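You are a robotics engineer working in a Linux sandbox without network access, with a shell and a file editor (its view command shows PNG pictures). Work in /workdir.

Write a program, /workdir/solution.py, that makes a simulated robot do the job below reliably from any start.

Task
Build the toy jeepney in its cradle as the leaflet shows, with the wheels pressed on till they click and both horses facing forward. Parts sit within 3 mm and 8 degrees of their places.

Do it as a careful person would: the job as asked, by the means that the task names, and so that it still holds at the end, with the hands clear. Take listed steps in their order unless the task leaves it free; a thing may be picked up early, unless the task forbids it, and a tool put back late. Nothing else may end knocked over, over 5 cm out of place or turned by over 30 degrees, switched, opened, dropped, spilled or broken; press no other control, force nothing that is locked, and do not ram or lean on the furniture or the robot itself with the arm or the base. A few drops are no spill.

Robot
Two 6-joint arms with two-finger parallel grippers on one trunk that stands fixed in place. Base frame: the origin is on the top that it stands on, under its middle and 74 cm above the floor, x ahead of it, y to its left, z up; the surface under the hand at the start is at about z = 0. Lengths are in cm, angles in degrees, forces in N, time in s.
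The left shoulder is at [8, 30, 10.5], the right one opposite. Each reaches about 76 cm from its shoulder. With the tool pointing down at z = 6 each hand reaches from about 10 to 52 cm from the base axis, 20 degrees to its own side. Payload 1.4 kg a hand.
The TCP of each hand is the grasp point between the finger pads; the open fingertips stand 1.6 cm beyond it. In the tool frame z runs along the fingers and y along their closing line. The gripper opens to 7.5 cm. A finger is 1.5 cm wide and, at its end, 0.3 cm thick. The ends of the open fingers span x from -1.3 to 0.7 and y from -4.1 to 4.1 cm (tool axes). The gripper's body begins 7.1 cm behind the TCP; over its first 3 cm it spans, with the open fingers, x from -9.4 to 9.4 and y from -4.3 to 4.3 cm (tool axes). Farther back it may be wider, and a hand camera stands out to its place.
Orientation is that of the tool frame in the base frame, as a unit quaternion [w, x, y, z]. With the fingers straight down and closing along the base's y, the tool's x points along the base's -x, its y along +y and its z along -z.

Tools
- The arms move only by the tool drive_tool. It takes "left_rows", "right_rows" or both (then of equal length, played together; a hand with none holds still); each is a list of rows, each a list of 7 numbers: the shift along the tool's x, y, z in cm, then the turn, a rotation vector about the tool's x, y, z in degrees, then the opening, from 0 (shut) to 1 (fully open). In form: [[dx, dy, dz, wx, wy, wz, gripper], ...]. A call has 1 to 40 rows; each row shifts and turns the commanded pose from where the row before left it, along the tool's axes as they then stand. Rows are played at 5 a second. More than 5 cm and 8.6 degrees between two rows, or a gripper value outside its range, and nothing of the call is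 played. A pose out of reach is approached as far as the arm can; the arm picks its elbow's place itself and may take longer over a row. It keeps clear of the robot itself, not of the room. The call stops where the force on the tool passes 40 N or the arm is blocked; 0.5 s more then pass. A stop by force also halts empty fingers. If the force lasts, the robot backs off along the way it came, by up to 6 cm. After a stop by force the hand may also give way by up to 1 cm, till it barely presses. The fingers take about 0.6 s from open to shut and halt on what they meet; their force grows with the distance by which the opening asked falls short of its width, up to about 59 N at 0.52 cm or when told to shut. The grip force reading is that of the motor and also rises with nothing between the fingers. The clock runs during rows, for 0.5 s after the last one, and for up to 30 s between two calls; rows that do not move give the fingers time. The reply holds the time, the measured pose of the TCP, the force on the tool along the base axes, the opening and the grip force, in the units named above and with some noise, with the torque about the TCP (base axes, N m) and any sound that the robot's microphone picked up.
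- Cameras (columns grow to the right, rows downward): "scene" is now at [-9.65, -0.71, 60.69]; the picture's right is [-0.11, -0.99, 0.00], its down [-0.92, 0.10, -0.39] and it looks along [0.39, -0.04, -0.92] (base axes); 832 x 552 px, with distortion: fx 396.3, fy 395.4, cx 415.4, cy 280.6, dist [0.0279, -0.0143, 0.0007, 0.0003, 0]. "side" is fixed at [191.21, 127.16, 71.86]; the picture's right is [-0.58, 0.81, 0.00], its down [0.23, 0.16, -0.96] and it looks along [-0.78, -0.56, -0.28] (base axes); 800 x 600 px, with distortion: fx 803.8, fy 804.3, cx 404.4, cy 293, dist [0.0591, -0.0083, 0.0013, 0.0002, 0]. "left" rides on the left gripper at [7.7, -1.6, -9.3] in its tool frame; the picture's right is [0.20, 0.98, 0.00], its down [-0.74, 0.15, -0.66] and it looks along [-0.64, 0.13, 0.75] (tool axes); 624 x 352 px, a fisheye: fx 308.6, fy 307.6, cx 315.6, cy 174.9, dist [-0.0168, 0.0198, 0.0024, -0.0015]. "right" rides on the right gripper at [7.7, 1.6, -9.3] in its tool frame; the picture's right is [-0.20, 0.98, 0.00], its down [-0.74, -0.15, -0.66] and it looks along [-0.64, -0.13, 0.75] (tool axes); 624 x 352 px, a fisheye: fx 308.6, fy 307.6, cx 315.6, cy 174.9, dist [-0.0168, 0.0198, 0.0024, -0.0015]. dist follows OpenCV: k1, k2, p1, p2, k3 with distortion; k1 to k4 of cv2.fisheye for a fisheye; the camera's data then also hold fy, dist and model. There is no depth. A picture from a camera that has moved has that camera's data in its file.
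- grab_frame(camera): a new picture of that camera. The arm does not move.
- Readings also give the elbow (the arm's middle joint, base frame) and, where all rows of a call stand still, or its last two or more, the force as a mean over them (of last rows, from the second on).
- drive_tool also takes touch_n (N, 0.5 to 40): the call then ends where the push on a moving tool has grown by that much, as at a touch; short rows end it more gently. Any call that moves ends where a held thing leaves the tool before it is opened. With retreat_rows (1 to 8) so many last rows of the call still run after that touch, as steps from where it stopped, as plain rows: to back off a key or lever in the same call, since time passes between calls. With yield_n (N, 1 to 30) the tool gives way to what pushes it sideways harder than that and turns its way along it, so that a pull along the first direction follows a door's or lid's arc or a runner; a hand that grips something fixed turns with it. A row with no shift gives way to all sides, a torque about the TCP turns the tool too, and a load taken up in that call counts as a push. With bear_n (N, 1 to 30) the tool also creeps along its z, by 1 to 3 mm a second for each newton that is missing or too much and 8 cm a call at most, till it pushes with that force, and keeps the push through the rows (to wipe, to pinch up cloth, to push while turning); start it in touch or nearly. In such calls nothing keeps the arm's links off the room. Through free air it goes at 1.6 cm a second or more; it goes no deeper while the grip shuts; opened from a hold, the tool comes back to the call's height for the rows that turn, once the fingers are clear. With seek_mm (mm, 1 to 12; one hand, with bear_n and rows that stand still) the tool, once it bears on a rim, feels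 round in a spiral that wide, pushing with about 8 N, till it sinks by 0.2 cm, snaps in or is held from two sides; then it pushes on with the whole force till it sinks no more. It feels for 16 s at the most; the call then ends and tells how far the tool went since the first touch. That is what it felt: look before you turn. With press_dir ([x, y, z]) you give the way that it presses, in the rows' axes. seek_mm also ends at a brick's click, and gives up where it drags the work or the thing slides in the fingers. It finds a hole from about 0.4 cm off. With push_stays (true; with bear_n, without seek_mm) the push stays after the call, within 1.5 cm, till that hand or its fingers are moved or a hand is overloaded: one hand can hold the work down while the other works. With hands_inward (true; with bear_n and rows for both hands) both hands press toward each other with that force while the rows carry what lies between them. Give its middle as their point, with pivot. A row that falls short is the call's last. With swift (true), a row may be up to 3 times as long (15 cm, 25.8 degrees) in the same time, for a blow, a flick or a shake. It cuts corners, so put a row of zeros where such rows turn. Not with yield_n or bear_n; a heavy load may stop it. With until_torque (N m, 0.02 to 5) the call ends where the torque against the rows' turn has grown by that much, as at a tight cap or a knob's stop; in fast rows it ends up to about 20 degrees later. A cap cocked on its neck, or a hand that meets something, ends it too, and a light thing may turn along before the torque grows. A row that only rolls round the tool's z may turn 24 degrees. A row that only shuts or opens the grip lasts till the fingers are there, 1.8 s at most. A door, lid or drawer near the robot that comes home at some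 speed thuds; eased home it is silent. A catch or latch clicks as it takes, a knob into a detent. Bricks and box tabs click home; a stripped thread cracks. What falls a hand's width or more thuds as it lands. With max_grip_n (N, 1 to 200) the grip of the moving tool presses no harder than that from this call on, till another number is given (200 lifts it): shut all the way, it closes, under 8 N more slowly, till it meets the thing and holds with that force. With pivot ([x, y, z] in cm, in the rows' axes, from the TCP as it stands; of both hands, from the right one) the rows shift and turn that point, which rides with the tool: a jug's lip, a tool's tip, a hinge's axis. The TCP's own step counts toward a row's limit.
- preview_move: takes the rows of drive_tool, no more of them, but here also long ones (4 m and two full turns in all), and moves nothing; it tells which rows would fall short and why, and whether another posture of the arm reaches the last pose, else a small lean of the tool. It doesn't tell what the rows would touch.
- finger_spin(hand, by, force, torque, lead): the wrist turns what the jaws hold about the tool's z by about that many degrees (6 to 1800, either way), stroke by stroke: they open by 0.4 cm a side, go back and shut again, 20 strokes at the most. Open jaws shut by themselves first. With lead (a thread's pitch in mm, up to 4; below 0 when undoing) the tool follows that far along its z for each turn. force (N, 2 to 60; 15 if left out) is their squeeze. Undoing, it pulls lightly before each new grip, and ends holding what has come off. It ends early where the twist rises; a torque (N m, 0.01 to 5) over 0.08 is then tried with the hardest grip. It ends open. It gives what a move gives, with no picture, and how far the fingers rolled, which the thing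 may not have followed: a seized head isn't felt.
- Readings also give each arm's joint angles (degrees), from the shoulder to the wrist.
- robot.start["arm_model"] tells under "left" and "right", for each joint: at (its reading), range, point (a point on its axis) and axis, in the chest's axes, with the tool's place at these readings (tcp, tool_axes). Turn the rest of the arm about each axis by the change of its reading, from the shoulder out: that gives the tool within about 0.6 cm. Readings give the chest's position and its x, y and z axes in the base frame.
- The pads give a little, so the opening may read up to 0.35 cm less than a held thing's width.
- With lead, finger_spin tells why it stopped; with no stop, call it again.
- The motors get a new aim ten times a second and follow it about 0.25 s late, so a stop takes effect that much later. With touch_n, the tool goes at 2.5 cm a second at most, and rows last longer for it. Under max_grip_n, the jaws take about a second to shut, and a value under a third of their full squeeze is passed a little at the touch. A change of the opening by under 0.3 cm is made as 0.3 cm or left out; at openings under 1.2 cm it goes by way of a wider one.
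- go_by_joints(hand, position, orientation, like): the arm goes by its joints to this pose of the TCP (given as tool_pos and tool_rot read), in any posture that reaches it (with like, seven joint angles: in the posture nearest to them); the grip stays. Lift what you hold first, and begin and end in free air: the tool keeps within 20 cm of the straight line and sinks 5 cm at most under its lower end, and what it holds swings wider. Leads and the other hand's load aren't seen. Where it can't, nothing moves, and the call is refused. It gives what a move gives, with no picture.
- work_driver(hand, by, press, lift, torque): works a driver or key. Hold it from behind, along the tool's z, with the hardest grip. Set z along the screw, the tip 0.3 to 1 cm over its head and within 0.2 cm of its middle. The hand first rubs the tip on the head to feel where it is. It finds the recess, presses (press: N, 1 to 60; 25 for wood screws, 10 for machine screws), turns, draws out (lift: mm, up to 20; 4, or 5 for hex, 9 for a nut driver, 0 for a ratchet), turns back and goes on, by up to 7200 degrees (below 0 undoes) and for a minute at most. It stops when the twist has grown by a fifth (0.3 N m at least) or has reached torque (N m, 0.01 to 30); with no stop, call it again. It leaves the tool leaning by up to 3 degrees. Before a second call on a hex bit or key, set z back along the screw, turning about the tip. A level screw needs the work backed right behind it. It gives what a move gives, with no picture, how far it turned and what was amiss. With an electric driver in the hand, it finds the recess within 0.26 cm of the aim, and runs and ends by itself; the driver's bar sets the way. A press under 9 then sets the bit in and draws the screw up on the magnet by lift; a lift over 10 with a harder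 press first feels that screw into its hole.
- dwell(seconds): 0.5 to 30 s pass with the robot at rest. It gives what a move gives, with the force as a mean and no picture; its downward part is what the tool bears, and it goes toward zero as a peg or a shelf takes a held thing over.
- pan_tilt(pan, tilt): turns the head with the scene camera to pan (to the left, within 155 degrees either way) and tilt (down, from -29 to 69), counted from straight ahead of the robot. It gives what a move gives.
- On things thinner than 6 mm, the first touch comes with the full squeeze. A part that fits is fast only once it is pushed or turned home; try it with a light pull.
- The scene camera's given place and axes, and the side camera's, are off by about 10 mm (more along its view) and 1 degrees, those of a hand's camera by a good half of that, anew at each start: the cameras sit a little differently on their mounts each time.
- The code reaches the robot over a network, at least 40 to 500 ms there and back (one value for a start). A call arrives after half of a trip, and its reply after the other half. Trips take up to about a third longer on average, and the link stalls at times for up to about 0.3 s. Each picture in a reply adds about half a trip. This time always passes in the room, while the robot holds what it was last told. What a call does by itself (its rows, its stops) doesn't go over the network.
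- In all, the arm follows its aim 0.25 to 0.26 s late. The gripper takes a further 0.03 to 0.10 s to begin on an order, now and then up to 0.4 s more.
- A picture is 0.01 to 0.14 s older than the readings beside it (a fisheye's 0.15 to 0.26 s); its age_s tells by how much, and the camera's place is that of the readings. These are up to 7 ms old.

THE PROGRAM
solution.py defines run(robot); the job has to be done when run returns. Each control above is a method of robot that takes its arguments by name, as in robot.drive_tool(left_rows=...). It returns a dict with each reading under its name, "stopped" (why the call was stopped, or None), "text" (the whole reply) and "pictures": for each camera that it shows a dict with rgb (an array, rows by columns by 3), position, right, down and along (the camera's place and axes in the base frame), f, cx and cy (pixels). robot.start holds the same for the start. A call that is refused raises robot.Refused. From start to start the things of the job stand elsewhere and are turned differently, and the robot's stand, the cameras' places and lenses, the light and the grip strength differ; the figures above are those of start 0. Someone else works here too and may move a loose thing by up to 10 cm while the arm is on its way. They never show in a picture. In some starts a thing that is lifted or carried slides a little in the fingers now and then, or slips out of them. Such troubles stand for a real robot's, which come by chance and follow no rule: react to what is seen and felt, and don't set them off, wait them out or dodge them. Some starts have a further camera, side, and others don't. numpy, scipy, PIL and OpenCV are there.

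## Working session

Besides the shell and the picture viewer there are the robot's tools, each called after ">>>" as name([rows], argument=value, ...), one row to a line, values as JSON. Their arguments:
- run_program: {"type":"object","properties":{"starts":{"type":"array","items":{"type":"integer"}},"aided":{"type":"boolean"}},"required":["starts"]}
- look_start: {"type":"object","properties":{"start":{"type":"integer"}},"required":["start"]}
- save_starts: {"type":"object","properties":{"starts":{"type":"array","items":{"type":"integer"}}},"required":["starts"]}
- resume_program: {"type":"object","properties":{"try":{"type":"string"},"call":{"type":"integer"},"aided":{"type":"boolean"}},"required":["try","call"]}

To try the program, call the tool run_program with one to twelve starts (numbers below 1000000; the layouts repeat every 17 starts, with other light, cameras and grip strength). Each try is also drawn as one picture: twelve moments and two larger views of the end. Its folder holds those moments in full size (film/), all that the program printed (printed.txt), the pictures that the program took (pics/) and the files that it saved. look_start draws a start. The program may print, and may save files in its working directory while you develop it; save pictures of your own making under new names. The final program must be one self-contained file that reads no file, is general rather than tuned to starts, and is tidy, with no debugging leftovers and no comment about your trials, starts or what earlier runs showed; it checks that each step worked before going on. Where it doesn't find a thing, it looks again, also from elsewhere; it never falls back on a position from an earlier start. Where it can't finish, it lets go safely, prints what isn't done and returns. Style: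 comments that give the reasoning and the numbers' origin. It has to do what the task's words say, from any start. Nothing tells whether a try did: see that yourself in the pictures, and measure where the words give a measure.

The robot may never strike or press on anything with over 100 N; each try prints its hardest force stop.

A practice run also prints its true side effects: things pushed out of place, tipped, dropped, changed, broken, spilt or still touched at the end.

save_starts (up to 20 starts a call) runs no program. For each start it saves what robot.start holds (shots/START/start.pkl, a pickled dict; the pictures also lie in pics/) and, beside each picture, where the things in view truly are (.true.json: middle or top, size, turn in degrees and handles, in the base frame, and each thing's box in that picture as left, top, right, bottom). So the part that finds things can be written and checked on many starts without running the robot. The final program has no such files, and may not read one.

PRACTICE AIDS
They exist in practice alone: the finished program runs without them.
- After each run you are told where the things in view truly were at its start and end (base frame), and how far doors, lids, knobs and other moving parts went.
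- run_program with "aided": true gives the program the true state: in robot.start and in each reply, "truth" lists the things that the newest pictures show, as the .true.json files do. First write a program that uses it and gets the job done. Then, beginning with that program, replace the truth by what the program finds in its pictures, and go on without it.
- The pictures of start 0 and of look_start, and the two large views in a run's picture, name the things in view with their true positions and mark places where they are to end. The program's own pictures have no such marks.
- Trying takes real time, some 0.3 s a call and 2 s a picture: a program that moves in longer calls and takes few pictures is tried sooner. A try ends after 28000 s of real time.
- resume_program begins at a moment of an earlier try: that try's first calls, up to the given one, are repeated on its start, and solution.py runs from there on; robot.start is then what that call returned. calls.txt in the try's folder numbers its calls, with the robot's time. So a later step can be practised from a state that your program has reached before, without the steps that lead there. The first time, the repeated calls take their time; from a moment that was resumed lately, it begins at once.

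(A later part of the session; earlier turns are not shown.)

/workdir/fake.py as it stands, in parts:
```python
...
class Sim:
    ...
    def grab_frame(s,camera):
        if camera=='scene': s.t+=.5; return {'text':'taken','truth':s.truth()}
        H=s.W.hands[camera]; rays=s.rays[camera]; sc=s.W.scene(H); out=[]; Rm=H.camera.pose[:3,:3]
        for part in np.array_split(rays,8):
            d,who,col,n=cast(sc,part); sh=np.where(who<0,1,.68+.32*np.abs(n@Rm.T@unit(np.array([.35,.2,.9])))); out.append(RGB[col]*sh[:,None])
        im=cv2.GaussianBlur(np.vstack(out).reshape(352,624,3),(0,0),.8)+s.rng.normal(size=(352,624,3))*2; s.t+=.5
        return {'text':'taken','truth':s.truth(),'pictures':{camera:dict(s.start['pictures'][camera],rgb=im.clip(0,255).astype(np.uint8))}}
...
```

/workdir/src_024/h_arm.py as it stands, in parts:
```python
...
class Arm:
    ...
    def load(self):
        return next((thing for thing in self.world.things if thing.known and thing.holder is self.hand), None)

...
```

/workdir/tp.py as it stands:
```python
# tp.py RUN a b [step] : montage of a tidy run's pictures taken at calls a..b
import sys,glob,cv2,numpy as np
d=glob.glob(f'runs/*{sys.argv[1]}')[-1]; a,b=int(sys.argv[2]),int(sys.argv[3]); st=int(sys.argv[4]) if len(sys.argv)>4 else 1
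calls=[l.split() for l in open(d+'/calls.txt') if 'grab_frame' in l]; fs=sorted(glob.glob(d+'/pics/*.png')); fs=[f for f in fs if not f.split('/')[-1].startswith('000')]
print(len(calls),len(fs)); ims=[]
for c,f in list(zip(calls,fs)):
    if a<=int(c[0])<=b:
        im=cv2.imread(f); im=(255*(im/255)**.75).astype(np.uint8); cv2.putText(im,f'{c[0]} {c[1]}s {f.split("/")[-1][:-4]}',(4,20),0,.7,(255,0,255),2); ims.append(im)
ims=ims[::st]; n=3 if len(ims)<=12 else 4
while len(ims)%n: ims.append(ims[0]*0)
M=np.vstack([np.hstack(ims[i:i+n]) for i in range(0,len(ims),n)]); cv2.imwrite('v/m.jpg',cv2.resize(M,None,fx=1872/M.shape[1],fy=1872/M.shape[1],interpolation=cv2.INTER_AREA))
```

```bash
cd /workdir; cat src/f_world.py src/m_seat.py
```

```text
# ----------------------------------------------------------------------------------------------
# The world: which things there are, finding them in pictures, and following them.
# ----------------------------------------------------------------------------------------------
Shot = collections.namedtuple("Shot", "hand q width view")

KEY_COLOUR = {"leaflet": PAPER, "chassis": BLACK, "left board": WOOD, "right board": WOOD, "roof": BLUE,
              "bonnet": RED, "bench": GREEN, "sign": CREAM, "wheel": BLACK, "panel": YELLOW, "windscreen": RED,
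              "horse": GLINT}
HALF_TURN = flat(0, 0, np.pi)
LOOK_ALIKE_TURNED = ("bench", "sign", "panel", "windscreen")     # by that half turn
ON_TABLE = spread((2, 2, 0.03), (0.2, 0.2, 12))
PROPPED = spread((0, 0, 0.6), (8, 8, 0))        # the further doubt about a part that lies on others
MODEL_ERROR = np.diag(spread(0.015, 0.1) ** 2)      # what no number of pictures averages out
SIZE_ERROR = 0.04       # cm; blur swells or shrinks an outline, which passes for a change of distance
NUDGED = [spread((0.25, 0.25, 0.1), (1, 1, 2)), spread((1, 1, 0.3), (3, 3, 10))]
SLID = [spread((0.3, 0.02, 0.3), (0.5, 6, 0.5)), spread((0.8, 0.05, 0.8), (2, 20, 2))]
GOOD_SCORE = 0.35
LEGIBLE = 0.62      # the correlation with the sign's word; stripes and edges stay below it
# Plain shapes fit on scraps of other things, so they have to fit better to count as found.
SCORE_TO_FIND = collections.defaultdict(lambda: 0.42, sign=0.62, bench=0.5, leaflet=0.55)


def quaternion_pose(reading, name):
    return pose(Rotation.from_quat(np.roll(reading[name + "_tool_rot"], -1)).as_matrix(), reading[name + "_tool_pos"])


def joined(thing, parts):
    """The shape of a thing together with these parts, as they stand."""
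    more = [solid for part in parts for solid in moved(part.shape.solids, inv(thing.pose) @ part.pose)]
    return Shape(thing.shape.solids + more) if more else thing.shape


class World:
    def __init__(self, start):
        self.belief, self.things, self.hands, self.fenced_off = Belief(), [], {}, []
        for name in ("left", "right"):
            hand = self.hands[name] = Hand(self.belief, start["arm_model"][name])
            picture = start["pictures"][name]
            axes = Rotation.from_matrix(np.c_[picture["right"], picture["down"], picture["along"]]).as_matrix()
            hand.name, hand.tints = name, []
            View(picture, hand.tints)
            hand.camera = Thing(self.belief, "camera")
            hand.camera.put(hand, inv(quaternion_pose(start, name)) @ pose(axes, picture["position"]), spread(0.5, 0.6))
        self.fixtures = [(POLE, np.eye(4))] + [(FOOT, shift(hand.links.foot)) for hand in self.hands.values()]

    def add(self, kind):
        self.things.append(Thing(self.belief, kind))
        return self.things[-1]

    def bodies(self, without=()):
        return self.fixtures + [(t.shape, t.pose) for t in self.things if t.known and t not in without]

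    def obstacles(self, without=()):
        """A thing that is lost may well be about where it was, so that place is shunned too."""
        things = [t for t in self.things if t.placed and not any(link in without for link in t.chain)]
        return self.fixtures + self.fenced_off + [(t.shape, t.pose) for t in things]

    @contextlib.contextmanager
    def fence(self, bodies):
        """For a while, these count as obstacles too."""
        self.fenced_off = bodies
        try:
            yield
        finally:
            self.fenced_off = []

    def on_table(self, places, margin):
        """The table surely spans the outline round all that stands on it."""
        corners = np.vstack([apply(T, shape.skin) for shape, T in self.bodies()])
        outline = cv2.convexHull(corners[corners[:, 2] < 1.5, :2].astype(np.float32))
        return np.array([cv2.pointPolygonTest(outline, (float(x), float(y)), True) > margin for x, y, _ in places])

    def scene(self, hand, without=()):
        """All that the hand's camera may see, in its frame."""
        to_camera, mount = inv(hand.camera.pose), inv(hand.camera.local)
        own = [(SLIDES, mount)] + [(hand.shape, mount)] * (hand not in without)
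        return own + [(shape, to_camera @ T) for shape, T in self.bodies(without)]

    def match(self, shot, thing, more_doubt=0, together_with=()):
        shot.hand.stand_at(shot.q, shot.width)
        T, rows = self.belief.between(shot.hand.camera, thing)
        cov = self.belief.doubt(rows) + MODEL_ERROR + more_doubt
        sight = (thing.shape.centre - inv(T)[:3, 3]) * SIZE_ERROR / thing.shape.radius
        cov[:3, :3] += np.outer(sight, sight)
        scene = [(joined(thing, together_with), T)] + self.scene(shot.hand, [thing, *together_with])
        match = Match(shot.view, scene, cov)
        match.rows, match.cov, match.scene = rows, cov, scene
        return match

    def track(self, shot, thing, match=None, enough=GOOD_SCORE):
        """Corrects the belief by this picture. True if the thing is where it should be, False if
        it is not, None if the picture can't tell."""
        match = match or self.match(shot, thing)
        found = bool(match.score > enough and match.surprise < 6)
        trace("track", self, shot, thing, match, found)
        # The chrome rim of an empty socket on the bonnet has edges enough to pass for a horse.
        if thing.kind == "horse" and thing.holder and thing.holder.kind == "bonnet" and \
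                shows_through(shot.view, match.scene):
            trace("empty socket")
            return False
        if found:
            self.belief.learn(match.rows, match.cov, match.step, match.info)
            return True
        # A board that has been moved still covers most of its old place; its long edges decide.
        if thing.kind == "hand" or not match.length:
            return None
        gone = match.length > 250 if thing.kind.endswith("board") else presence(shot.view, match.scene) < 0.5
        return False if gone else None

    def follow(self, shot, thing):
        """Tracks a thing that may have been nudged, or may have slid in the fingers. It takes a good
        view to make out that the chassis has moved in its cradle."""
        match = self.match(shot, thing)
        if match.length > 250 * (thing.kind == "chassis") and (match.score < 0.55 or match.surprise > 4):
            sigmas = SLID if isinstance(thing.holder, Hand) else NUDGED
            if thing.holder is None:        # on the table it stays level, and the cradle has little play
                sigmas = [sigma * (1, 1, 0, 0, 0, 1) for sigma in sigmas[:1 if thing.kind == "chassis" else 2]]
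            others = [(self.match(shot, thing, thing.noise(sigma)), sigma) for sigma in sigmas]
            other, sigma = max(others, key=lambda pair: pair[0].amount)
            needed = max(0.45, match.score + (0.12 if match.surprise < 4 else -0.02))
            # A held panel is seen edge-on and without its ends, so a long slide is likelier a false match.
            farthest = 2.5 if thing.kind == "panel" and sigmas is SLID else np.inf
            if other.score > needed and other.amount > 0.9 * match.amount and other.surprise < farthest:
                thing.loosen(sigma)
                match = None
        return self.track(shot, thing, match)

    def clearness(self, shot, thing):
        """The length (px) of the thing's edges that the picture should show."""
        shot.hand.stand_at(shot.q, shot.width)
        scene = [(thing.shape, inv(shot.hand.camera.pose) @ thing.pose)] + self.scene(shot.hand, [thing])
        return Edges(shot.view, scene, 3, most=60).length

    def track_in(self, shots, thing):
        """Tracks a thing through the clearest of these pictures."""
        for shot in sorted(shots, key=lambda shot: -self.clearness(shot, thing))[:4]:
            self.track(shot, thing)

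    def read_sign(self, shot, sign):
        """Whether the sign's word can be read; if it stands on its head, the belief is set right."""
        shot.hand.stand_at(shot.q, shot.width)
        upright, inverted = lettering(shot.view, inv(shot.hand.camera.pose) @ sign.pose)
        legible = max(upright, inverted) > LEGIBLE and abs(upright - inverted) > 0.1
        trace("read", upright, inverted)
        if legible and inverted > upright:
            sign.turn(pose(rot([np.pi, 0, 0]), 2 * sign.shape.centre))
        return legible

    def blobs(self, shot, thing):
        """Patches of the thing's colour that nothing known accounts for: (merit, place on the table)."""
        hand, view, stride = shot.hand, shot.view, 2
        hand.stand_at(shot.q, shot.width)
        camera, classes = hand.camera.pose, view.classes[0][::stride, ::stride].astype(int)
        colour = KEY_COLOUR[thing.kind]
        rows, columns = np.nonzero(classes[..., colour] > 150)
        pixels = np.c_[columns, rows] * stride
        rays = view.rays(pixels)
        down = -(rays @ camera[2, :3])
        distance = (camera[2, 3] - thing.shape.centre[2]) / np.maximum(down, 1e-3)
        places = apply(camera, rays * distance[:, None])
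        keep = np.flatnonzero(view.shows(pixels) & (np.linalg.norm(places[:, :2] - (25, 20), axis=1) < 85))
        expected = cast(self.scene(hand, [thing]), rays[keep])[2]
        taken = keep[(expected != TABLE) & ((expected != WOOD) | (colour in (WOOD, GLINT)))]
        weight = np.ones(len(rows))
        weight[keep[expected == WOOD]] = 0.2 if colour in (YELLOW, CREAM) else 1      # it may be the wood itself

        def with_rim(i):
            mask = np.zeros(classes.shape[:2], np.uint8)
            mask[rows[i], columns[i]] = 1
            return cv2.dilate(mask, np.ones((3, 3)))
        keep = keep[with_rim(taken)[rows[keep], columns[keep]] == 0]        # known things are a little off
        area = np.sort(thing.shape.hi.max(0) - thing.shape.lo.min(0))[1:].prod()
        area /= 6 if thing.kind == "panel" else 1       # little more than its rail is yellow
        # In cold light the boards look yellow, and in warm light yellow looks like wood.
        for by in (-100, 0, 180) if colour in (YELLOW, CREAM) else (-255,):
            keep = keep[(classes[..., colour] - classes[..., WOOD])[rows[keep], columns[keep]] > by]
            labels = cv2.connectedComponents(with_rim(keep))[1][rows[keep], columns[keep]]
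            for label in np.flatnonzero(np.bincount(labels) > 5):
                i = keep[labels == label]
                share = (distance[i] ** 2).sum() * (stride / view.focal[0]) ** 2 / area
                if 0.08 < share < 2.5:
                    merit = np.sqrt(len(i)) * min(share, 0.8, 0.8 / share) * weight[i].mean()
                    yield merit, np.median(places[i, :2], axis=0)

    def let_down(self, thing, T):
        """How a part would rest on the things that are there, if on a bare table it had the pose T."""
        skin, middle = apply(T, thing.shape.skin), apply(T, thing.shape.centre)
        floor = heights(self.bodies([thing]), skin)
        if (floor < skin[:, 2] + 0.1).all():
            return T
        levers = np.c_[np.ones(len(skin)), (skin - middle)[:, :2]]
        rise, *slope = linprog((1, 0, 0), -levers, skin[:, 2] - floor,
                               bounds=[(None, None), (-0.8, 0.8), (-0.8, 0.8)]).x
        return shift(middle + rise * UP) @ pose(rot([slope[1], -slope[0], 0])) @ shift(-middle) @ T

    def fit_at(self, shot, thing, shape, place, rests):
        """The best match for a thing whose colour shows at `place`, and that lies in one of these
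        ways, turned anyhow. The sign, or a part that has fallen, may lie on other things."""
        shot.hand.stand_at(shot.q, shot.width)
        others, rng, tries = self.scene(shot.hand, [thing]), np.random.default_rng(0), []
        (camera, by_camera), loose = shot.hand.camera.locate(), max(0.8, shape.radius / 5)
        eye, spot = camera[:3, 3], np.r_[place, thing.shape.centre[2]]
        coloured = 5.2 * UP if thing.kind == "panel" else thing.shape.centre

        def behind(point, height):      # the point at that height on the same line of sight
            return eye + (point - eye) * (eye[2] - height) / (eye[2] - point[2])

        def to_sight(T):
            return shift(behind(spot, apply(T, coloured)[2]) - apply(T, coloured))

        def ways_to_lie(on_table):
            on_table = T = plain = to_sight(on_table) @ on_table
            for _ in range(3 if thing.kind == "sign" or (thing.placed and thing.kind in FACES) else 0):
                T = self.let_down(thing, on_table)
                on_table = to_sight(T) @ on_table
            return [(plain, False)] if np.allclose(T, plain) else [(plain, True), (to_sight(T) @ T, True)]
        for rest in rests:
            half_turn, turned = thing.kind in LOOK_ALIKE_TURNED and rest[2, 2] > 0.9, []
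            for T, propped in (way for yaw in np.arange(0, 180 if half_turn else 360, 30) * DEG
                               for way in ways_to_lie(flat(*place, yaw) @ rest)):
                own = adjoint(pose(T[:3, :3].T))
                cov = own @ np.diag((spread((loose, loose, 0.1), (1, 1, 12)) + propped * PROPPED) ** 2) @ own.T
                cov += self.belief.doubt(adjoint(inv(T) @ camera) @ by_camera)
                step, merit, _ = rough_step(shot.view, [(shape, inv(camera) @ T)] + others, cov, rng)
                turned.append((merit, inv(camera) @ T @ twist(step), cov, rest, propped))
            tries += sorted(turned, key=lambda t: -t[0])[:4]
        matches = []
        for _, T, cov, rest, propped in tries:
            match = Match(shot.view, [(shape, T)] + others, cov / 3)
            T = camera @ match.pose
            middle = behind(apply(T, shape.centre), apply(rest, shape.centre)[2])
            match.shot, match.propped = shot, propped
            match.legible = thing.kind == "sign" and match.score > GOOD_SCORE and \
                max(lettering(shot.view, match.pose)) > LEGIBLE
            match.lying = T if propped else flat(*middle[:2], yaw_of(T @ inv(rest))) @ rest
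            matches.append(match)
        return max(matches, key=lambda match: (match.legible, match.evidence))

    def fit_horse(self, shots, place):
        """The score (a correlation) and the pose of the horse that best explains these pictures of a
        place on the table. Its edges hardly show there, so its faces are compared."""
        moves = np.array([(x, y, 0) for x in range(-18, 19) for y in range(-18, 19) if np.hypot(x, y) <= 18])     # mm
        pictures, best = [], (0, None)
        for shot in shots:
            shot.hand.stand_at(shot.q, shot.width)
            camera = shot.hand.camera.pose
            points, axes = window(camera[:3, 3], place, 48)
            seen = apply(inv(camera), points)
            pixels = shot.view.project(seen)
            bare = (cast(self.scene(shot.hand), unit(seen).reshape(-1, 3))[1] < 0).reshape(97, 97) & \
                shot.view.shows(pixels)
            bare = minimum_filter(bare, 9)
            red, green, blue = np.moveaxis(np.log(shot.view.colours(pixels) + 10), -1, 0)
            looks = np.dstack([3 * green - 1.5 * (red + blue), green])
            looks = np.clip(looks - (np.median(looks[bare], axis=0) if bare.any() else 0), -0.6, 0.3) * bare[..., None]
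            pictures.append((camera[:3, 3], sharpened(looks), *np.rint(moves @ axes.T + 18).astype(int).T))
        for turn, yaw in itertools.product([(0, 0, 0), *TUMBLED["horse"]], np.arange(0, 360, 10) * DEG):
            T, scores = flat(*place[:2], yaw) @ resting("horse", turn), 0
            for eye, picture, columns, rows in pictures:
                alike = cv2.matchTemplate(picture, mirror_image(SHAPES["horse"], T, eye, place), cv2.TM_CCORR_NORMED)
                alike = 0.2 * alike + 0.8 * cv2.dilate(alike, np.ones((7, 7)))      # the cameras may be 3 mm off
                scores = scores + alike[rows, columns] / len(pictures)
            if scores.max() > best[0]:
                best = scores.max(), shift(moves[scores.argmax()] / 10) @ T
        trace("horse", self, shots, place, best)
        return best

    def find(self, thing, shots, rests, shape=None, where=None):
        """Searches the pictures for a thing that lies on the table, at places that `where` allows.
        Gives the score of the find, or 0."""
        thing.lost = True
        blobs = [(merit, k, place) for k, shot in enumerate(shots) for merit, place in self.blobs(shot, thing)
                 if where is None or where(place)]
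        matches, tried = [], []
        for _, k, place in sorted(blobs, key=lambda blob: -blob[0]):
            if not any(j == k and np.linalg.norm(place - other) < 1 for j, other in tried):
                tried.append((k, place))
                matches.append(self.fit_at(shots[k], thing, shape or thing.shape, place, rests))
                trace("fit", self, shots[k], thing, matches[-1], place)
            good = [match.legible if thing.kind == "sign" else match.score > 0.5 for match in matches]
            if sum(good) > 1 or len(tried) == (14 if thing.kind == "sign" else 8):
                break
        matches = [match for match in matches
                   if match.legible or (match.score > SCORE_TO_FIND[thing.kind] and match.evidence > 1)]
        best = max(matches, key=lambda match: (match.legible, match.evidence), default=None)
        if best is None:
            return 0
        thing.put(None, best.lying, ON_TABLE + best.propped * PROPPED)
        thing.found_loose = True
        best.shot.hand.stand_at(best.shot.q, best.shot.width)
        T, rows = self.belief.between(best.shot.hand.camera, thing)
        cov, info = self.belief.doubt(rows) + MODEL_ERROR, best.info / 4
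        step = np.linalg.solve(np.linalg.inv(cov) + info, info @ untwist(inv(T) @ best.pose))
        self.belief.learn(rows, cov, step, info)
        return best.score


# ----------------------------------------------------------------------------------------------
# Bringing a held part into its seat. The play there is 1.5 mm, and friction leaves the arm about
# as far from where it is sent. So the part pecks at the seat, and each miss improves the next aim.
# ----------------------------------------------------------------------------------------------
def likeliest_hole(misses, sight, across, play):
    """The offset to try next, given those at which the part has met the rim; `across` projects onto
    the ways in which it can miss. Pictures err by 1 mm, and by 1.5 mm more along the line of sight."""
    errors = np.random.default_rng(0).standard_t(4, (250, 4))
    spots = (0.1 * errors[:, :3] + 0.15 * errors[:, 3:] * sight) @ across
    spots = np.vstack([sign * spots[np.linalg.norm(spots, axis=1) < 0.5] for sign in SIDES])
    chance = np.prod(1 - 0.9 * ramp(cdist(spots, misses @ across), 1.3 * play, 0.7 * play), axis=1)
    return spots[(ramp(cdist(spots, spots), 1.6 * play, 0.4 * play) @ chance).argmax()]


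# How high the rim or the pegs stand over a seat, if not the 0.72 cm of most slots.
SEAT_DEPTH = {"roof": 0.55, "sign": 0.6, "bench": 0.82, "bonnet": 0.82}


class Seating:
    def __init__(self, arm, seat):
        self.arm, self.seat, self.part, self.way = arm, seat, arm.load, unit(way_out_of(seat))
        self.on_axle = abs(self.way @ UP) < 0.5
        self.depth, self.play = (1.05, 0.19) if self.on_axle else (SEAT_DEPTH.get(self.part.kind, 0.72), 0.15)
        self.above = max(self.depth + 0.35, 1.1)
        self.aside, self.misses, self.lead, self.hovers = np.zeros(3), [], None, False
        # The camera sees a panel edge-on and can't tell well where its ends are. So it goes in toe
        # first, slides up to the slot's end and then lowers its heel, as one does by hand.
        on_chassis = seat.holder is not None and seat.holder.kind == "chassis"
        self.toe_first = on_chassis and self.part.kind == "panel"
        self.toe = toe = np.array([7.46 * np.sign(self.part.local[0, 0]) * self.toe_first, 0, 0])
        self.heel_up = shift(toe - 0.5 * unit(toe)) @ pose(rot(3 * DEG * np.cross(UP, unit(toe)))) @ shift(-toe)
        # Such a panel can't miss lengthwise, and nor can the roof.
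        lengthwise = seat_pose(seat)[:3, 0] * (on_chassis and self.part.kind in ("panel", "roof"))
        self.across = np.eye(3) - np.outer(self.way, self.way) - np.outer(lengthwise, lengthwise)

    def aim(self, gap, stance=None):
        """The tool's pose with the part `gap` cm short of its seat."""
        stance = self.heel_up if stance is None else stance
        return shift(gap * self.way + self.aside) @ seat_pose(self.seat) @ stance @ inv(self.part.local)

    def offset(self, q):
        """From the seat to the part, with the arm in this posture."""
        return apply(self.arm.hand.pose_at(q) @ self.part.local, self.toe) - apply(seat_pose(self.seat), self.toe)

    @property
    def short(self):
        return self.offset(self.arm.q) @ self.way

    def lower(self, to, stance=None):
        """Goes down in short steps, so as not to press hard on a rim. Gives how short it ends."""
        arm = self.arm
        for _ in range(6):
            before, step = self.short, min(self.short - to, 0.33)
            if step < 0.12 or self.way @ arm.force > 12:
                break
            arm.glide(self.aim(before - step, stance), 0.2)
            trace("seated", self, arm, self.seat)
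            if before - self.short < step / 3:
                break
        return self.short

    def lifted(self):
        """Commands that draw the part straight out and bring it over the present aim."""
        out = shift((self.above - self.short) * self.way) @ self.arm.hand.pose
        return [self.arm.command_for(T, self.lead) for T in (out, self.aim(self.above))]

    def hover(self):
        """Brings the part to rest over the present aim, and notes the arm's lead in free air."""
        self.arm.settle(self.aim(self.above - 0.05), 0.11)
        self.lead, self.hovers = self.arm.lead, True
        trace("hover", self, self.arm, self.seat)

    def peck(self):
        """One try; True if the part has gone home. Half of the arm's error at the rim is taken to
        come back the next time: the rest is chance."""
        arm, rise, self.hovers = self.arm, [self.arm.command] if self.hovers else self.lifted(), False
        arm.play(rise + between_poses(rise[-1], arm.command_for(self.aim(self.depth - 0.45), self.lead), 0.17, 1))
        trace("peck", self, arm, self.seat)
        met, error, way = arm.q, arm.lead - self.lead, self.way @ arm.reading[:3, :3]
        seems_in = not self.on_axle and self.short < self.depth - 0.1
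        if self.press() if self.on_axle else seems_in and self.go_home():
            return True
        self.misses.append(met)
        self.lead += 0.5 * (error - np.r_[way * (error[:3] @ way), 0, 0, 0])
        sight = unit(seat_pose(self.seat)[:3, 3] - arm.hand.camera.pose[:3, 3])
        self.aside = likeliest_hole(np.array([self.offset(q) for q in self.misses]), sight, self.across, self.play)
        if seems_in:        # where the tool was held up, the robot may have taken back its command
            arm.play(self.lifted())
            self.hover()
        return False

    def go_home(self):
        """Lowers the part to the bottom; False if it is held up, or has slid off the rim."""
        arm = self.arm
        if self.toe_first:
            if self.lower(0.2) > 0.47:
                return False
            slide = arm.line_to(shift(seat_pose(self.seat)[:3, :3] @ unit(self.toe) * 0.8) @ arm.hand.pose, 0.25)
            arm.play(slide + arm.line_to(self.aim(0.25, shift(0.3 * unit(self.toe))), 0.2, slide[-1]))
            trace("seated", self, arm, self.seat)
        # Where the part has met the rim, that tells its height better than the pictures do.
        rim = max((self.offset(q) @ self.way for q in self.misses), default=0)
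        # Bonnet and roof lie loose, so what stands on them is not pressed down.
        bottom = 0.08 if self.seat.holder.kind in ("bonnet", "roof") else -0.05
        if self.lower(bottom, np.eye(4)) > np.clip(max(rim - 0.45, self.depth - 0.42), 0.22, 0.45):
            return False
        astray = self.part.pose[:3, 3] - seat_pose(self.seat)[:3, 3] - self.aside
        if np.linalg.norm(astray @ self.across) > 0.5:
            return False
        if not self.toe_first:
            self.centre(self.aim(self.short + 0.1))
            trace("seated", self, arm, self.seat)
        return True

    def centre(self, T):
        """On its way down, friction leads the arm up to 2 mm aside. That is made up before letting go:
        nothing stops the roof lengthwise, and the play of parts that sit on other parts adds up."""
        middle = apply(self.part.local, self.part.shape.centre)
        for _ in range(5 if self.part.kind == "roof" else 2):
            if np.linalg.norm((apply(T, middle) - apply(self.arm.hand.pose, middle))[:2]) > 0.07:
                self.arm.glide(T, 0.2)

    def press(self):
        """Pushes a wheel along its axle, harder and harder, until it is heard to click. Grip and cradle
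        give 0.3 mm a newton or more; a wheel that stays shorter than that has missed the axle's tip,
        and a harder push would only tilt the chassis."""
        arm, unloaded, clicks = self.arm, self.arm.reading, self.arm.clicks
        for newtons, within in ((10, 0.25), (16, 0.15), (22, 0), (28, -0.15), (34, 0)):
            stopped = arm.lean(newtons, -self.way, unloaded)
            trace("press", newtons, self.short, untwist(inv(unloaded) @ arm.reading) / spread(1, 1))
            if stopped or arm.clicks > clicks or not -1.2 < self.short < within:
                break
        arm.relax()
        return arm.clicks > clicks
```

```bash
cd /workdir; python tp.py 024_start236 44 120; awk '$1>=44 && $1<=70' runs/024_start236/calls.txt | cut -c1-140 | tr '\n' ';'; grep -n "^LIFT" src/*.py; ls runs/024_start236 runs/024_start236/film
```

```text
131 131
44 80.4 s drive_tool;45 80.7 s grab_frame;46 83.0 s drive_tool;47 84.9 s drive_tool;48 86.7 s drive_tool;49 87.0 s grab_frame;50 89.8 s drive_tool;51 90.1 s grab_frame;52 92.0 s drive_tool;53 92.3 s grab_frame;54 94.0 s drive_tool;55 95.2 s drive_tool;56 97.4 s drive_tool;57 99.1 s drive_tool;58 100.9 s drive_tool;59 103.0 s drive_tool;60 104.4 s drive_tool;61 106.4 s drive_tool;62 109.1 s drive_tool;63 109.4 s grab_frame;64 117.1 s drive_tool;65 117.5 s grab_frame;66 119.5 s drive_tool;67 119.8 s grab_frame;68 122.0 s drive_tool;69 123.4 s drive_tool;70 125.2 s drive_tool;src/i_grips.py:37:LIFT = 1.5 * UP     # frees a part from any slot or peg, with 0.7 cm to spare
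runs/024_start236:
calls.txt
film
film.png
pics
printed.txt
solution.py

runs/024_start236/film:
00_0s.png
01_25s.png
02_72s.png
03_95s.png
04_123s.png
05_155s.png
06_227s.png
07_282s.png
08_351s.png
09_434s.png
10_614s.png
11_710s.png
```

View /workdir/v/m.jpg

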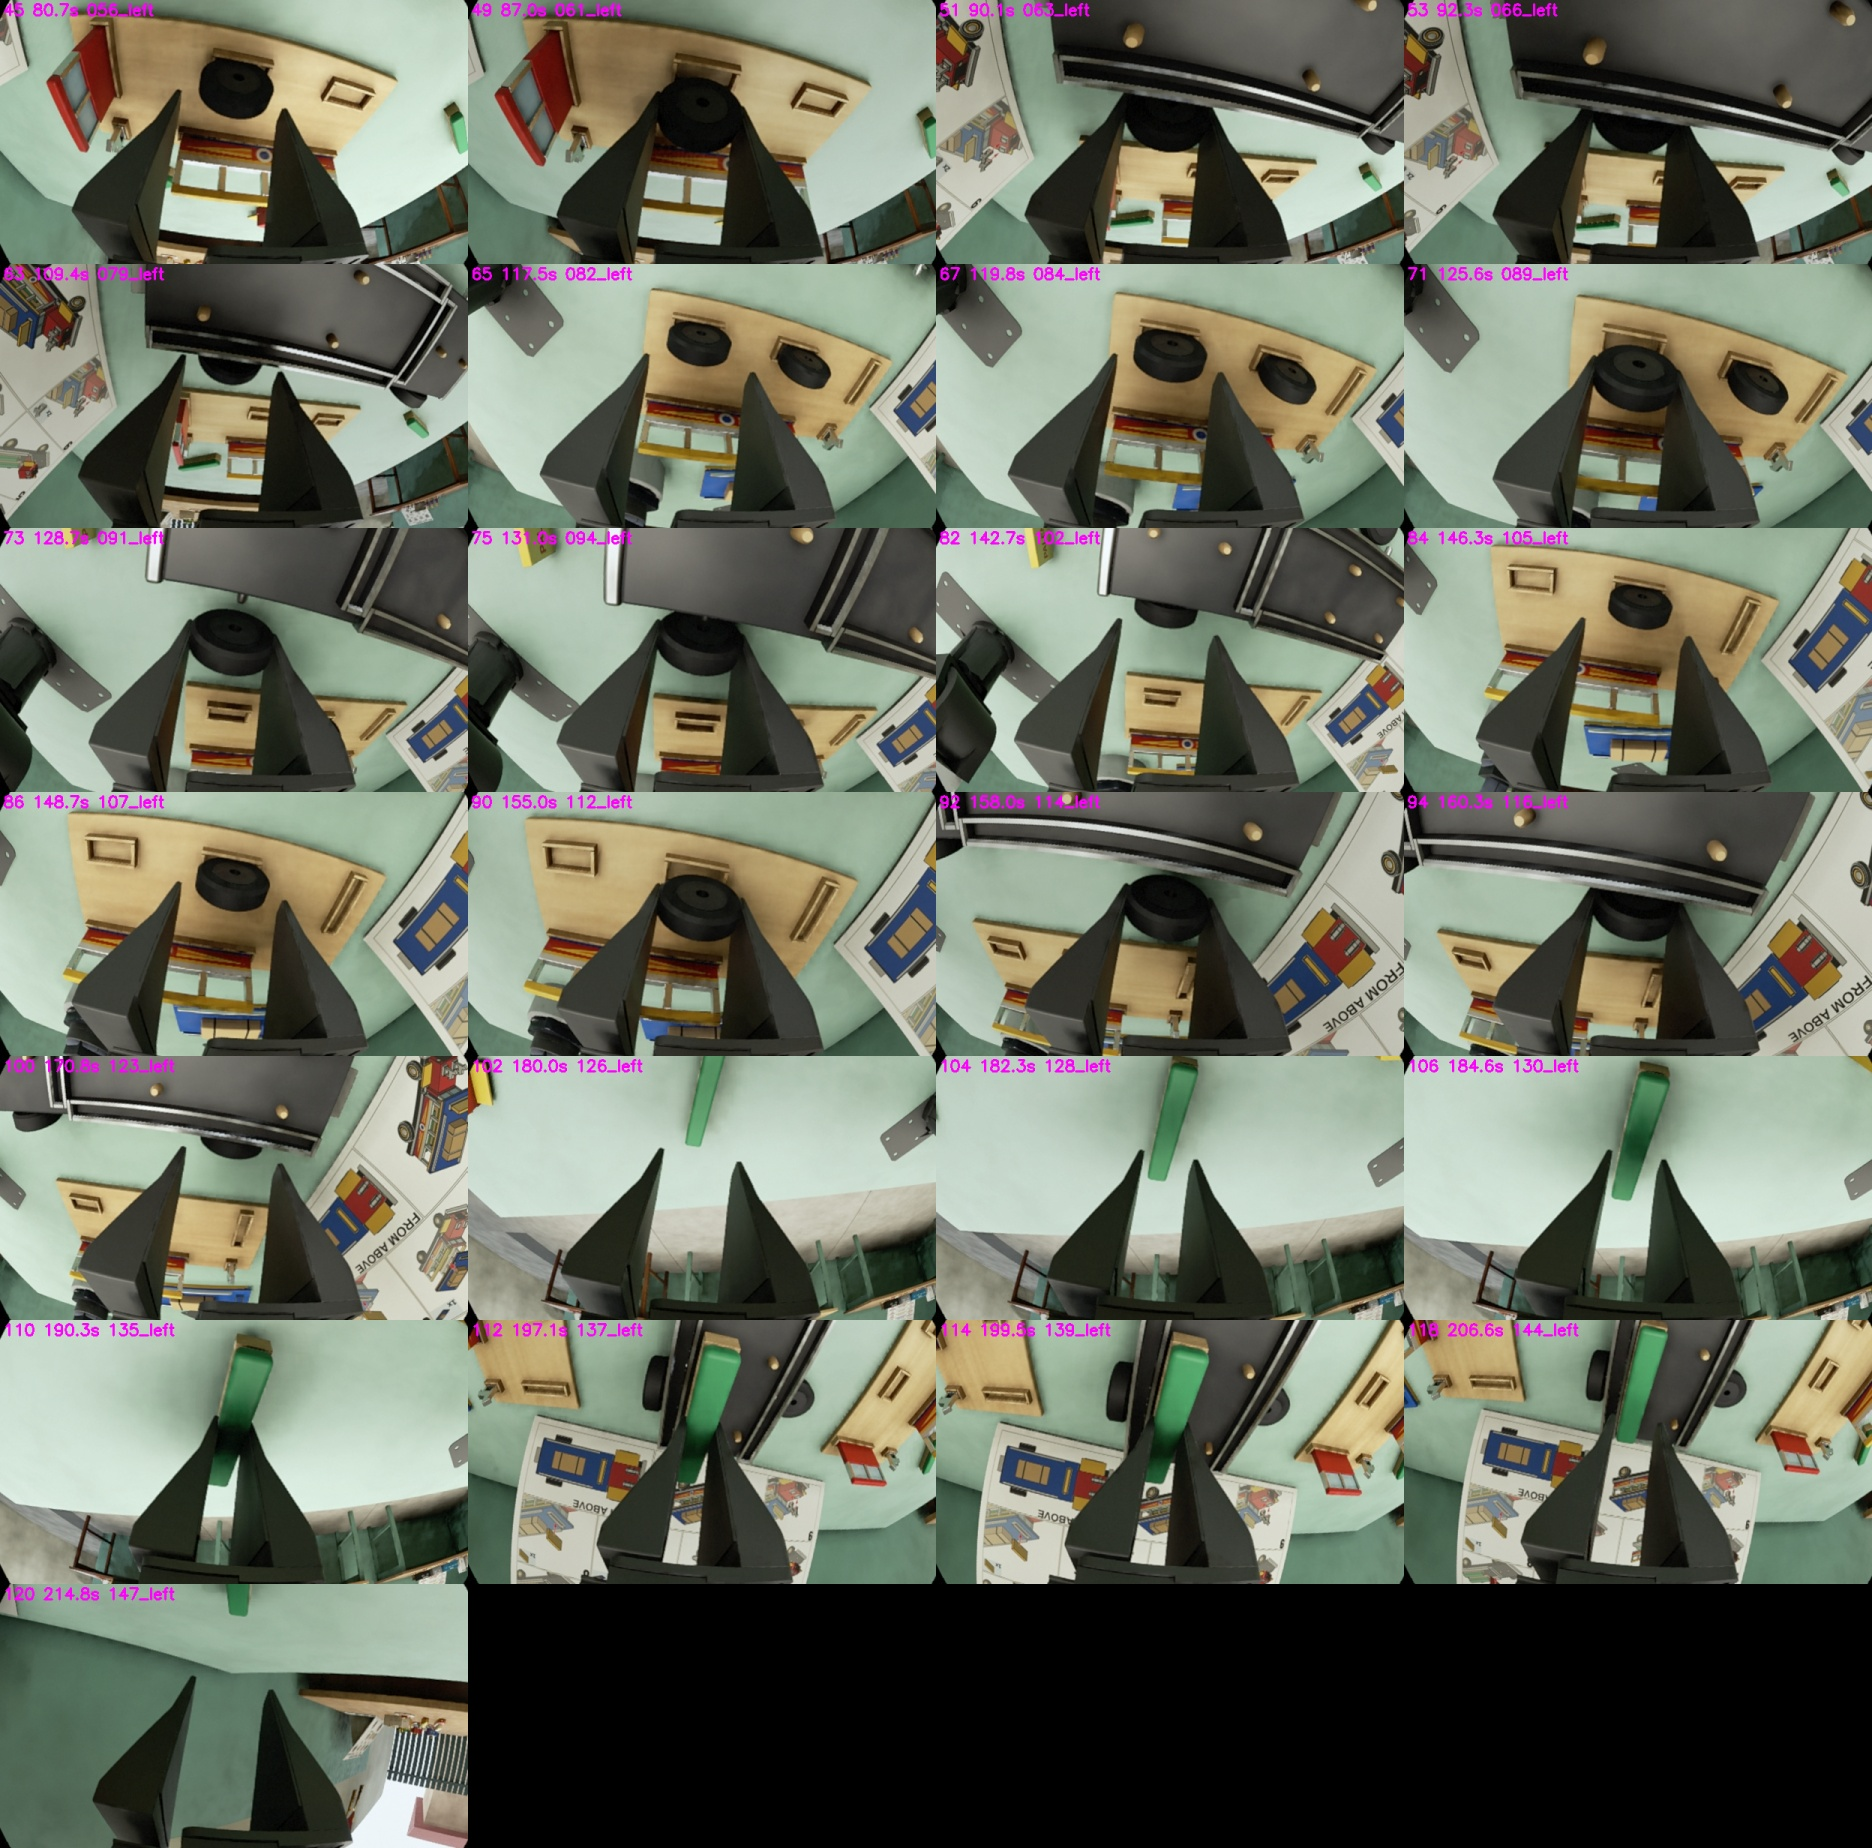

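```bash
cd /workdir; python - <<'E'
import cv2,numpy as np
ims=[]
for n in ('063','066','079','123'):
    im=cv2.imread(f'runs/024_start236/pics/{n}_left.png'); im=(255*(im/255)**.5).astype(np.uint8)
    ims.append(cv2.resize(im[30:230,150:480],None,fx=2.8,fy=2.8,interpolation=cv2.INTER_CUBIC))
cv2.imwrite('v/m.jpg',np.vstack([np.hstack(ims[:2]),np.hstack(ims[2:])]))
import json
for n in ('061','063','066','079'):
    d=json.load(open(f'runs/024_start236/pics/{n}_left.json'));print(n,{k:d[k] for k in ('position','along')})
E
cat runs/024_start236/printed.txt; cat src/b_kit.py | sed -n 1,141p
```

```text
061 {'position': [44.21, 24.3, 12.84], 'along': [0.4161, 0.6455, -0.6405]}
063 {'position': [40.38, 12.89, 12.19], 'along': [0.4678, 0.6271, -0.6227]}
066 {'position': [40.16, 12.73, 11.4], 'along': [0.4679, 0.6287, -0.621]}
079 {'position': [37.94, 10.34, 15.58], 'along': [0.493, 0.6349, -0.5948]}
The wheel is in place.
The wheel is in place.
The wheel is in place.
The wheel is in place.
The bench is in place.
The bench is in place.
The windscreen is in place.
The bonnet is in place.
The panel is in place.
The panel is in place.
The roof is in place.
The sign is in place.
The horse is in place.
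The horse is in place.
The jeepney is built.


# ----------------------------------------------------------------------------------------------
# The kit, as measured from close pictures. Each part's frame has the jeepney's front towards -x
# and z = 0 at its underside; a wheel's origin is its middle, with the hub towards +y.
# ----------------------------------------------------------------------------------------------
SIDES = (-1, 1)
DECK, RAIL_TOP, WALL = 4.78, 5.49, 0.23
AXLES_X, AXLE_Z, AXLE_TIP, COLLAR = (-8.9, 7.1), 3.0, 5.4, 4.33
BOARD_TOP = 0.8


def chassis_solids():
    solids = [box(-12.57, 12.3, -4.17, 4.17, 3.65, DECK, BLACK),
              box(-13.36, -12.76, -4.46, 4.46, 3.5, 4.4, CHROME),      # bumper
              box(12.3, 13.38, -1.72, 1.72, 3.75, 3.95, CHROME),        # rear step
              box(-11.55, 11.37, -2.6, 2.6, 0, 1.94, WOOD),            # cradle
              box(-11.55, 11.37, -2.6, 2.6, 1.94, 3.65, ANY)]
    solids += socket(-4.39, 0, 0.47, 3.17, WALL, DECK, RAIL_TOP, BLACK)
    for s in SIDES:
        solids += socket(4.19, s * 3.55, 7.61, 0.47, WALL, DECK, RAIL_TOP, BLACK, flush=s)
        for x in AXLES_X:
            solids += [box(x - 0.7, x + 0.7, s * 2.6, s * 4.2, 2.28, 3.65, BLACK),
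                       rod((x, AXLE_Z), 0.57, 1, s * 4.2, s * COLLAR, CHROME),
                       rod((x, AXLE_Z), 0.26, 1, s * COLLAR, s * AXLE_TIP, CHROME, 0.22, 8)]
    for peg in [(2.2, 1.95), (2.2, -1.95), (9.2, 1.95), (9.2, -1.95), (-10.6, 0), (-6.8, 0)]:
        solids += [rod(peg, 0.29, 2, DECK, 5.39, WOOD, sides=10), rod(peg, 0.29, 2, 5.39, 5.62, WOOD, 0.18, 10)]
    return solids


def board_slots(side):
    """Kind, place and half opening of the slots in the parts board on that side of the chassis."""
    def slot(kind, x, y, degrees, z, half):
        return kind, flat(x, side * y, degrees * DEG, z), half
    hub_out = 0 if side > 0 else 180
    return [slot("wheel", -8.5, -4.0, hub_out, 3.0, (1.76, 0.84)), slot("wheel", 0, -4.0, hub_out, 3.0, (1.76, 0.84)),
            slot("panel", -4.0, 4.0, 0, BOARD_TOP, (7.66, 0.49)),
            slot("horse", 9.55, 4.8, 90 * side, BOARD_TOP, (0.48, 1.04)),
            slot("windscreen" if side > 0 else "sign", 9.5, -3.0, 0, BOARD_TOP, (0.5, 3.2 if side > 0 else 2.74))]


def board_solids(side):
    solids = [box(-12.42, 12.42, -6.43, 6.43, 0, BOARD_TOP, WOOD)]
    for _, T, half in board_slots(side):
        solids += socket(*T[:2, 3], *half, WALL, BOARD_TOP, 1.52, WOOD, WOOD)
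    return solids


def bonnet_solids():
    solids = [box(-3.47, 3.57, -2.73, 2.73, 0, 3.31, RED), box(-3.63, -3.47, -1.49, 1.49, 0.53, 2.9, ANY)]
    for s in SIDES:
        solids += [box(-2.86, 2.71, s * 2.73, s * 5.59, 0.78, 1.02, YELLOW),
                   rod((s * 2.16, 2.2), 0.47, 0, -3.75, -3.47, CHROME)]
        solids += socket(-1.79, s * 1.6, 1.02, 0.51, 0.2, 3.31, 4.0, RED)
    return solids


def roof_solids():
    solids = [box(-8.94, 8.94, -4.29, 4.29, 0.54, 1.16, BLUE), box(-2.54, 5.3, -1.96, 1.96, 1.16, 2.87, WOOD)]
    solids += [box(x - 0.14, x + 0.14, -1.98, 1.98, 1.16, 2.89, BLACK) for x in (-0.81, 3.64)]
    solids += socket(-7.08, 0, 0.47, 2.73, WALL, 1.16, 1.74, BLUE)
    for s in SIDES:
        solids += [box(-8.59, 9.0, s * 4.04, s * 4.3, 0, 0.54, YELLOW),
                   box(-5.65, 8.29, s * 3.83, s * 4.17, 1.16, 1.62, mirroring(BLUE, CHROME))]
    return solids


def panel_solids():
    painted = [DECAL, CHROME, DECAL, CHROME, CHROME, CHROME]        # on the broad faces only
    bands = [(0, 0.8, CHROME), (0.8, 2.55, painted), (2.55, 3.18, CHROME), (5.47, 6.17, YELLOW)]
    return [box(-7.46, 7.46, -0.33, 0.33, *band) for band in bands] + \
           [box(x - 0.25, x + 0.25, -0.33, 0.33, 3.18, 5.47, CHROME) for x in (-7.21, -3.6, 0, 3.6, 7.21)]


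def windscreen_solids():
    return [box(-0.33, 0.33, -3.03, 3.03, 0, 3.61, RED), box(-0.33, 0.33, -3.03, 3.03, 5.65, 6.15, RED),
            box(-0.1, 0.1, -2.7, 2.7, 3.61, 5.65, ANY)] + \
           [box(-0.33, 0.33, y - 0.18, y + 0.18, 3.61, 5.65, CHROME) for y in (-2.85, 0, 2.85)]


def wheel_solids():
    shoulders = [rod((0, 0), 2.18, 1, s * 0.5, s * 0.67, BLACK, 1.92, 24) for s in SIDES]
    return [rod((0, 0), 2.18, 1, -0.5, 0.5, BLACK, sides=24), *shoulders,
            rod((0, 0), 1.33, 1, 0.67, 0.7, YELLOW, sides=16), rod((0, 0), 0.79, 1, 0.7, 0.73, CHROME)]


def horse_solids():
    outlines = [[(-0.9, 0.8), (-0.62, 0.8), (-0.52, 1.62), (-1.0, 1.62)],       # forelegs
                [(0.6, 0.8), (0.88, 0.8), (0.88, 1.62), (0.53, 1.62)],          # hind legs
                [(-1.0, 1.62), (0.88, 1.62), (0.88, 2.42), (-1.08, 2.42)],      # body
                [(-1.08, 2.42), (-0.42, 2.42), (-0.92, 3.6), (-1.13, 2.83)],    # neck
                [(-1.63, 2.9), (-1.5, 2.7), (-1.13, 2.83), (-0.92, 3.6)],       # head
                [(0.88, 1.88), (1.33, 1.4), (1.36, 1.8), (0.88, 2.42)]]         # tail
    return [box(-0.9, 0.9, -0.38, 0.38, 0, 0.8, CHROME)] + [prism(o, 1, -0.29, 0.29, CHROME) for o in outlines]


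SHAPES = {kind: Shape(solids) for kind, solids in {
    "chassis": chassis_solids(), "left board": board_solids(1), "right board": board_solids(-1),
    "bonnet": bonnet_solids(), "roof": roof_solids(), "panel": panel_solids(),
    "windscreen": windscreen_solids(), "horse": horse_solids(), "wheel": wheel_solids(),
    "bench": [box(-4.97, 4.97, -0.78, 0.78, 0, 1.23, WOOD), box(-4.91, 4.91, -0.74, 0.74, 1.23, 2.12, GREEN)],
    "sign": [box(-0.33, 0.33, -2.56, 2.56, 0, 2.59, CREAM)],
    "leaflet": [prism([(-9.65, 0), (9.65, 0), (5.6, 26.5), (5.3, 26.5)], 1, -21, 21, PAPER)],
}.items()}


# The ways (rotation vectors, degrees) in which a part can lie, besides standing upright.
TUMBLED = {"wheel": [(90, 0, 0), (-90, 0, 0)], "sign": [(0, 90, 0)], "windscreen": [(0, 90, 0)], "panel": [(90, 0, 0)],
           "horse": [(90, 0, 0), (-90, 0, 0), (0, -76, 0), (0, 73, 0), (0, 128, 0), (0, 147, 0)],
           "bench": [(90, 0, 0), (180, 0, 0)], "bonnet": [(0, 170.5, 0), (0, 90, 0), (0, -84, 0)]}


def resting(kind, degrees):
    """The pose of a part that lies on the table over the origin, turned by this rotation vector."""
    shape, R = SHAPES[kind], rot(np.array(degrees) * DEG)
    middle = R @ shape.centre
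    return pose(R, (-middle[0], -middle[1], -(shape.a @ R[2]).min()))


# The robot's own bodies that show in pictures: the fingers' slides, an arm's foot, the head's pole.
SLIDES = Shape([box(-9.0, 0.6, -4.5, 4.5, -9.0, -6.2, FINGER)])
FOOT = Shape([box(-3.8, 3.8, -10.2, 10.2, 0, 0.6, FINGER), rod((0, 0), 5.2, 2, 0.6, 14, FINGER)])
POLE = Shape([rod((0, 0), 4.6, 2, 0, 4.5, ANY), rod((0, 0), 3.4, 2, 4.5, 11, FINGER),
              prism([(-3, -2), (1.5, -2), (1.5, 2), (-3, 2)], 2, 11, 66, FINGER,
                    [(-17, -2), (-12, -2), (-12, 2), (-17, 2)])])


OPEN = 7.5
PAD = np.array([-0.1, 0, 0.9])      # the point between the pads, near their tips, that goes on a part


def hand_shape(width):
    """Both fingers in the tool frame: wedges with a straight front edge at +x."""
    sections = [(1.6, -0.68, 0, 0.29), (-1.04, -2.92, 0.06, 0.73), (-4.7, -6.25, 0.3, 2.25), (-6.6, -8.6, 0.3, 2.6)]
    solids = []
    for s in SIDES:
        rings = [[(x, s * (width / 2 + y)) for x, y in ((0.54, inner), (0.54, outer), (back, outer), (back, inner))]
                 for _, back, inner, outer in sections]
        solids += [prism(rings[k], 2, sections[k][0], sections[k + 1][0], FINGER, rings[k + 1]) for k in range(3)]
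    return Shape(solids)
```

View /workdir/v/m.jpg

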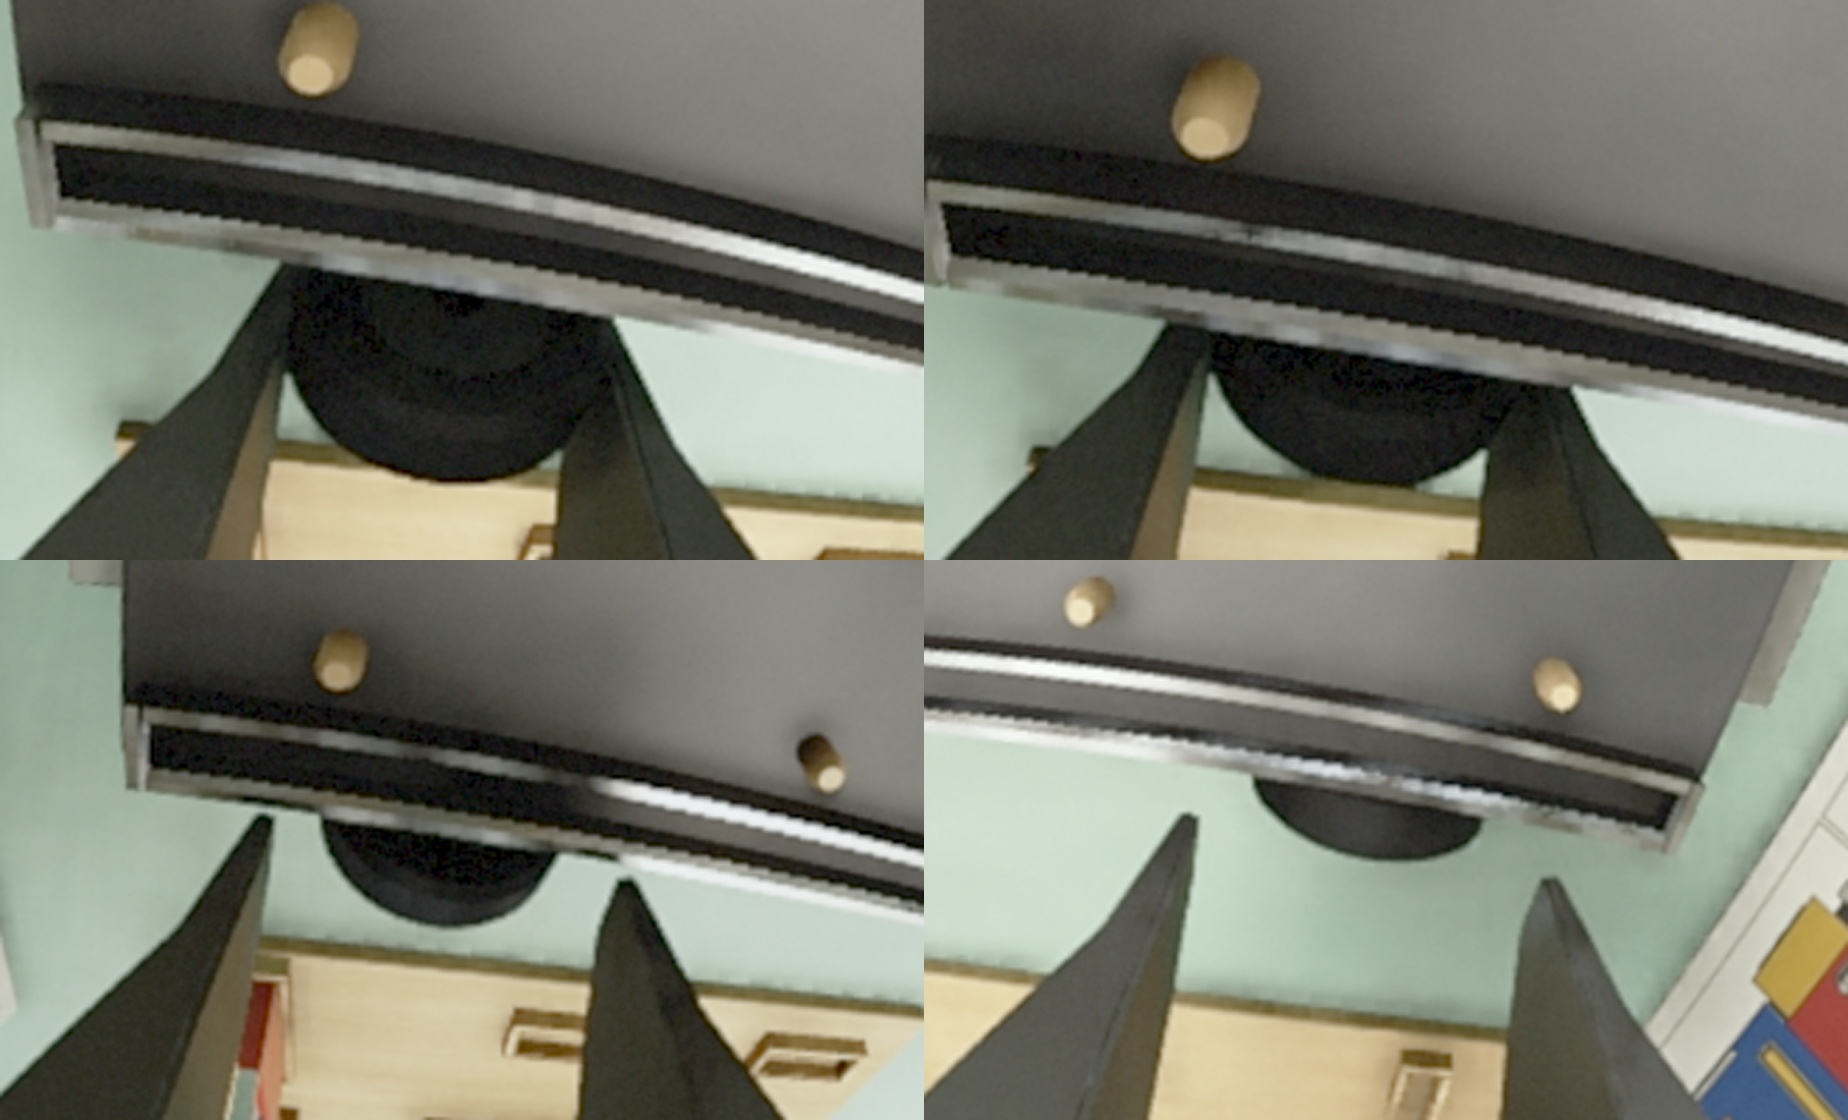

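```bash
cd /workdir; cmp solution.py sol_024.py && cat > solution.py <<'E'
def run(robot):
    print(robot.start["text"][:900])
    r = robot.grab_frame(camera="left")
    print(r["text"][:300])
    for t in r.get("truth", []):
        if "wheel" in str(t.get("name")) or "chassis" in str(t.get("name")):
            print({k: v for k, v in t.items() if k != "box"})
E
```

```text
(no output)
```

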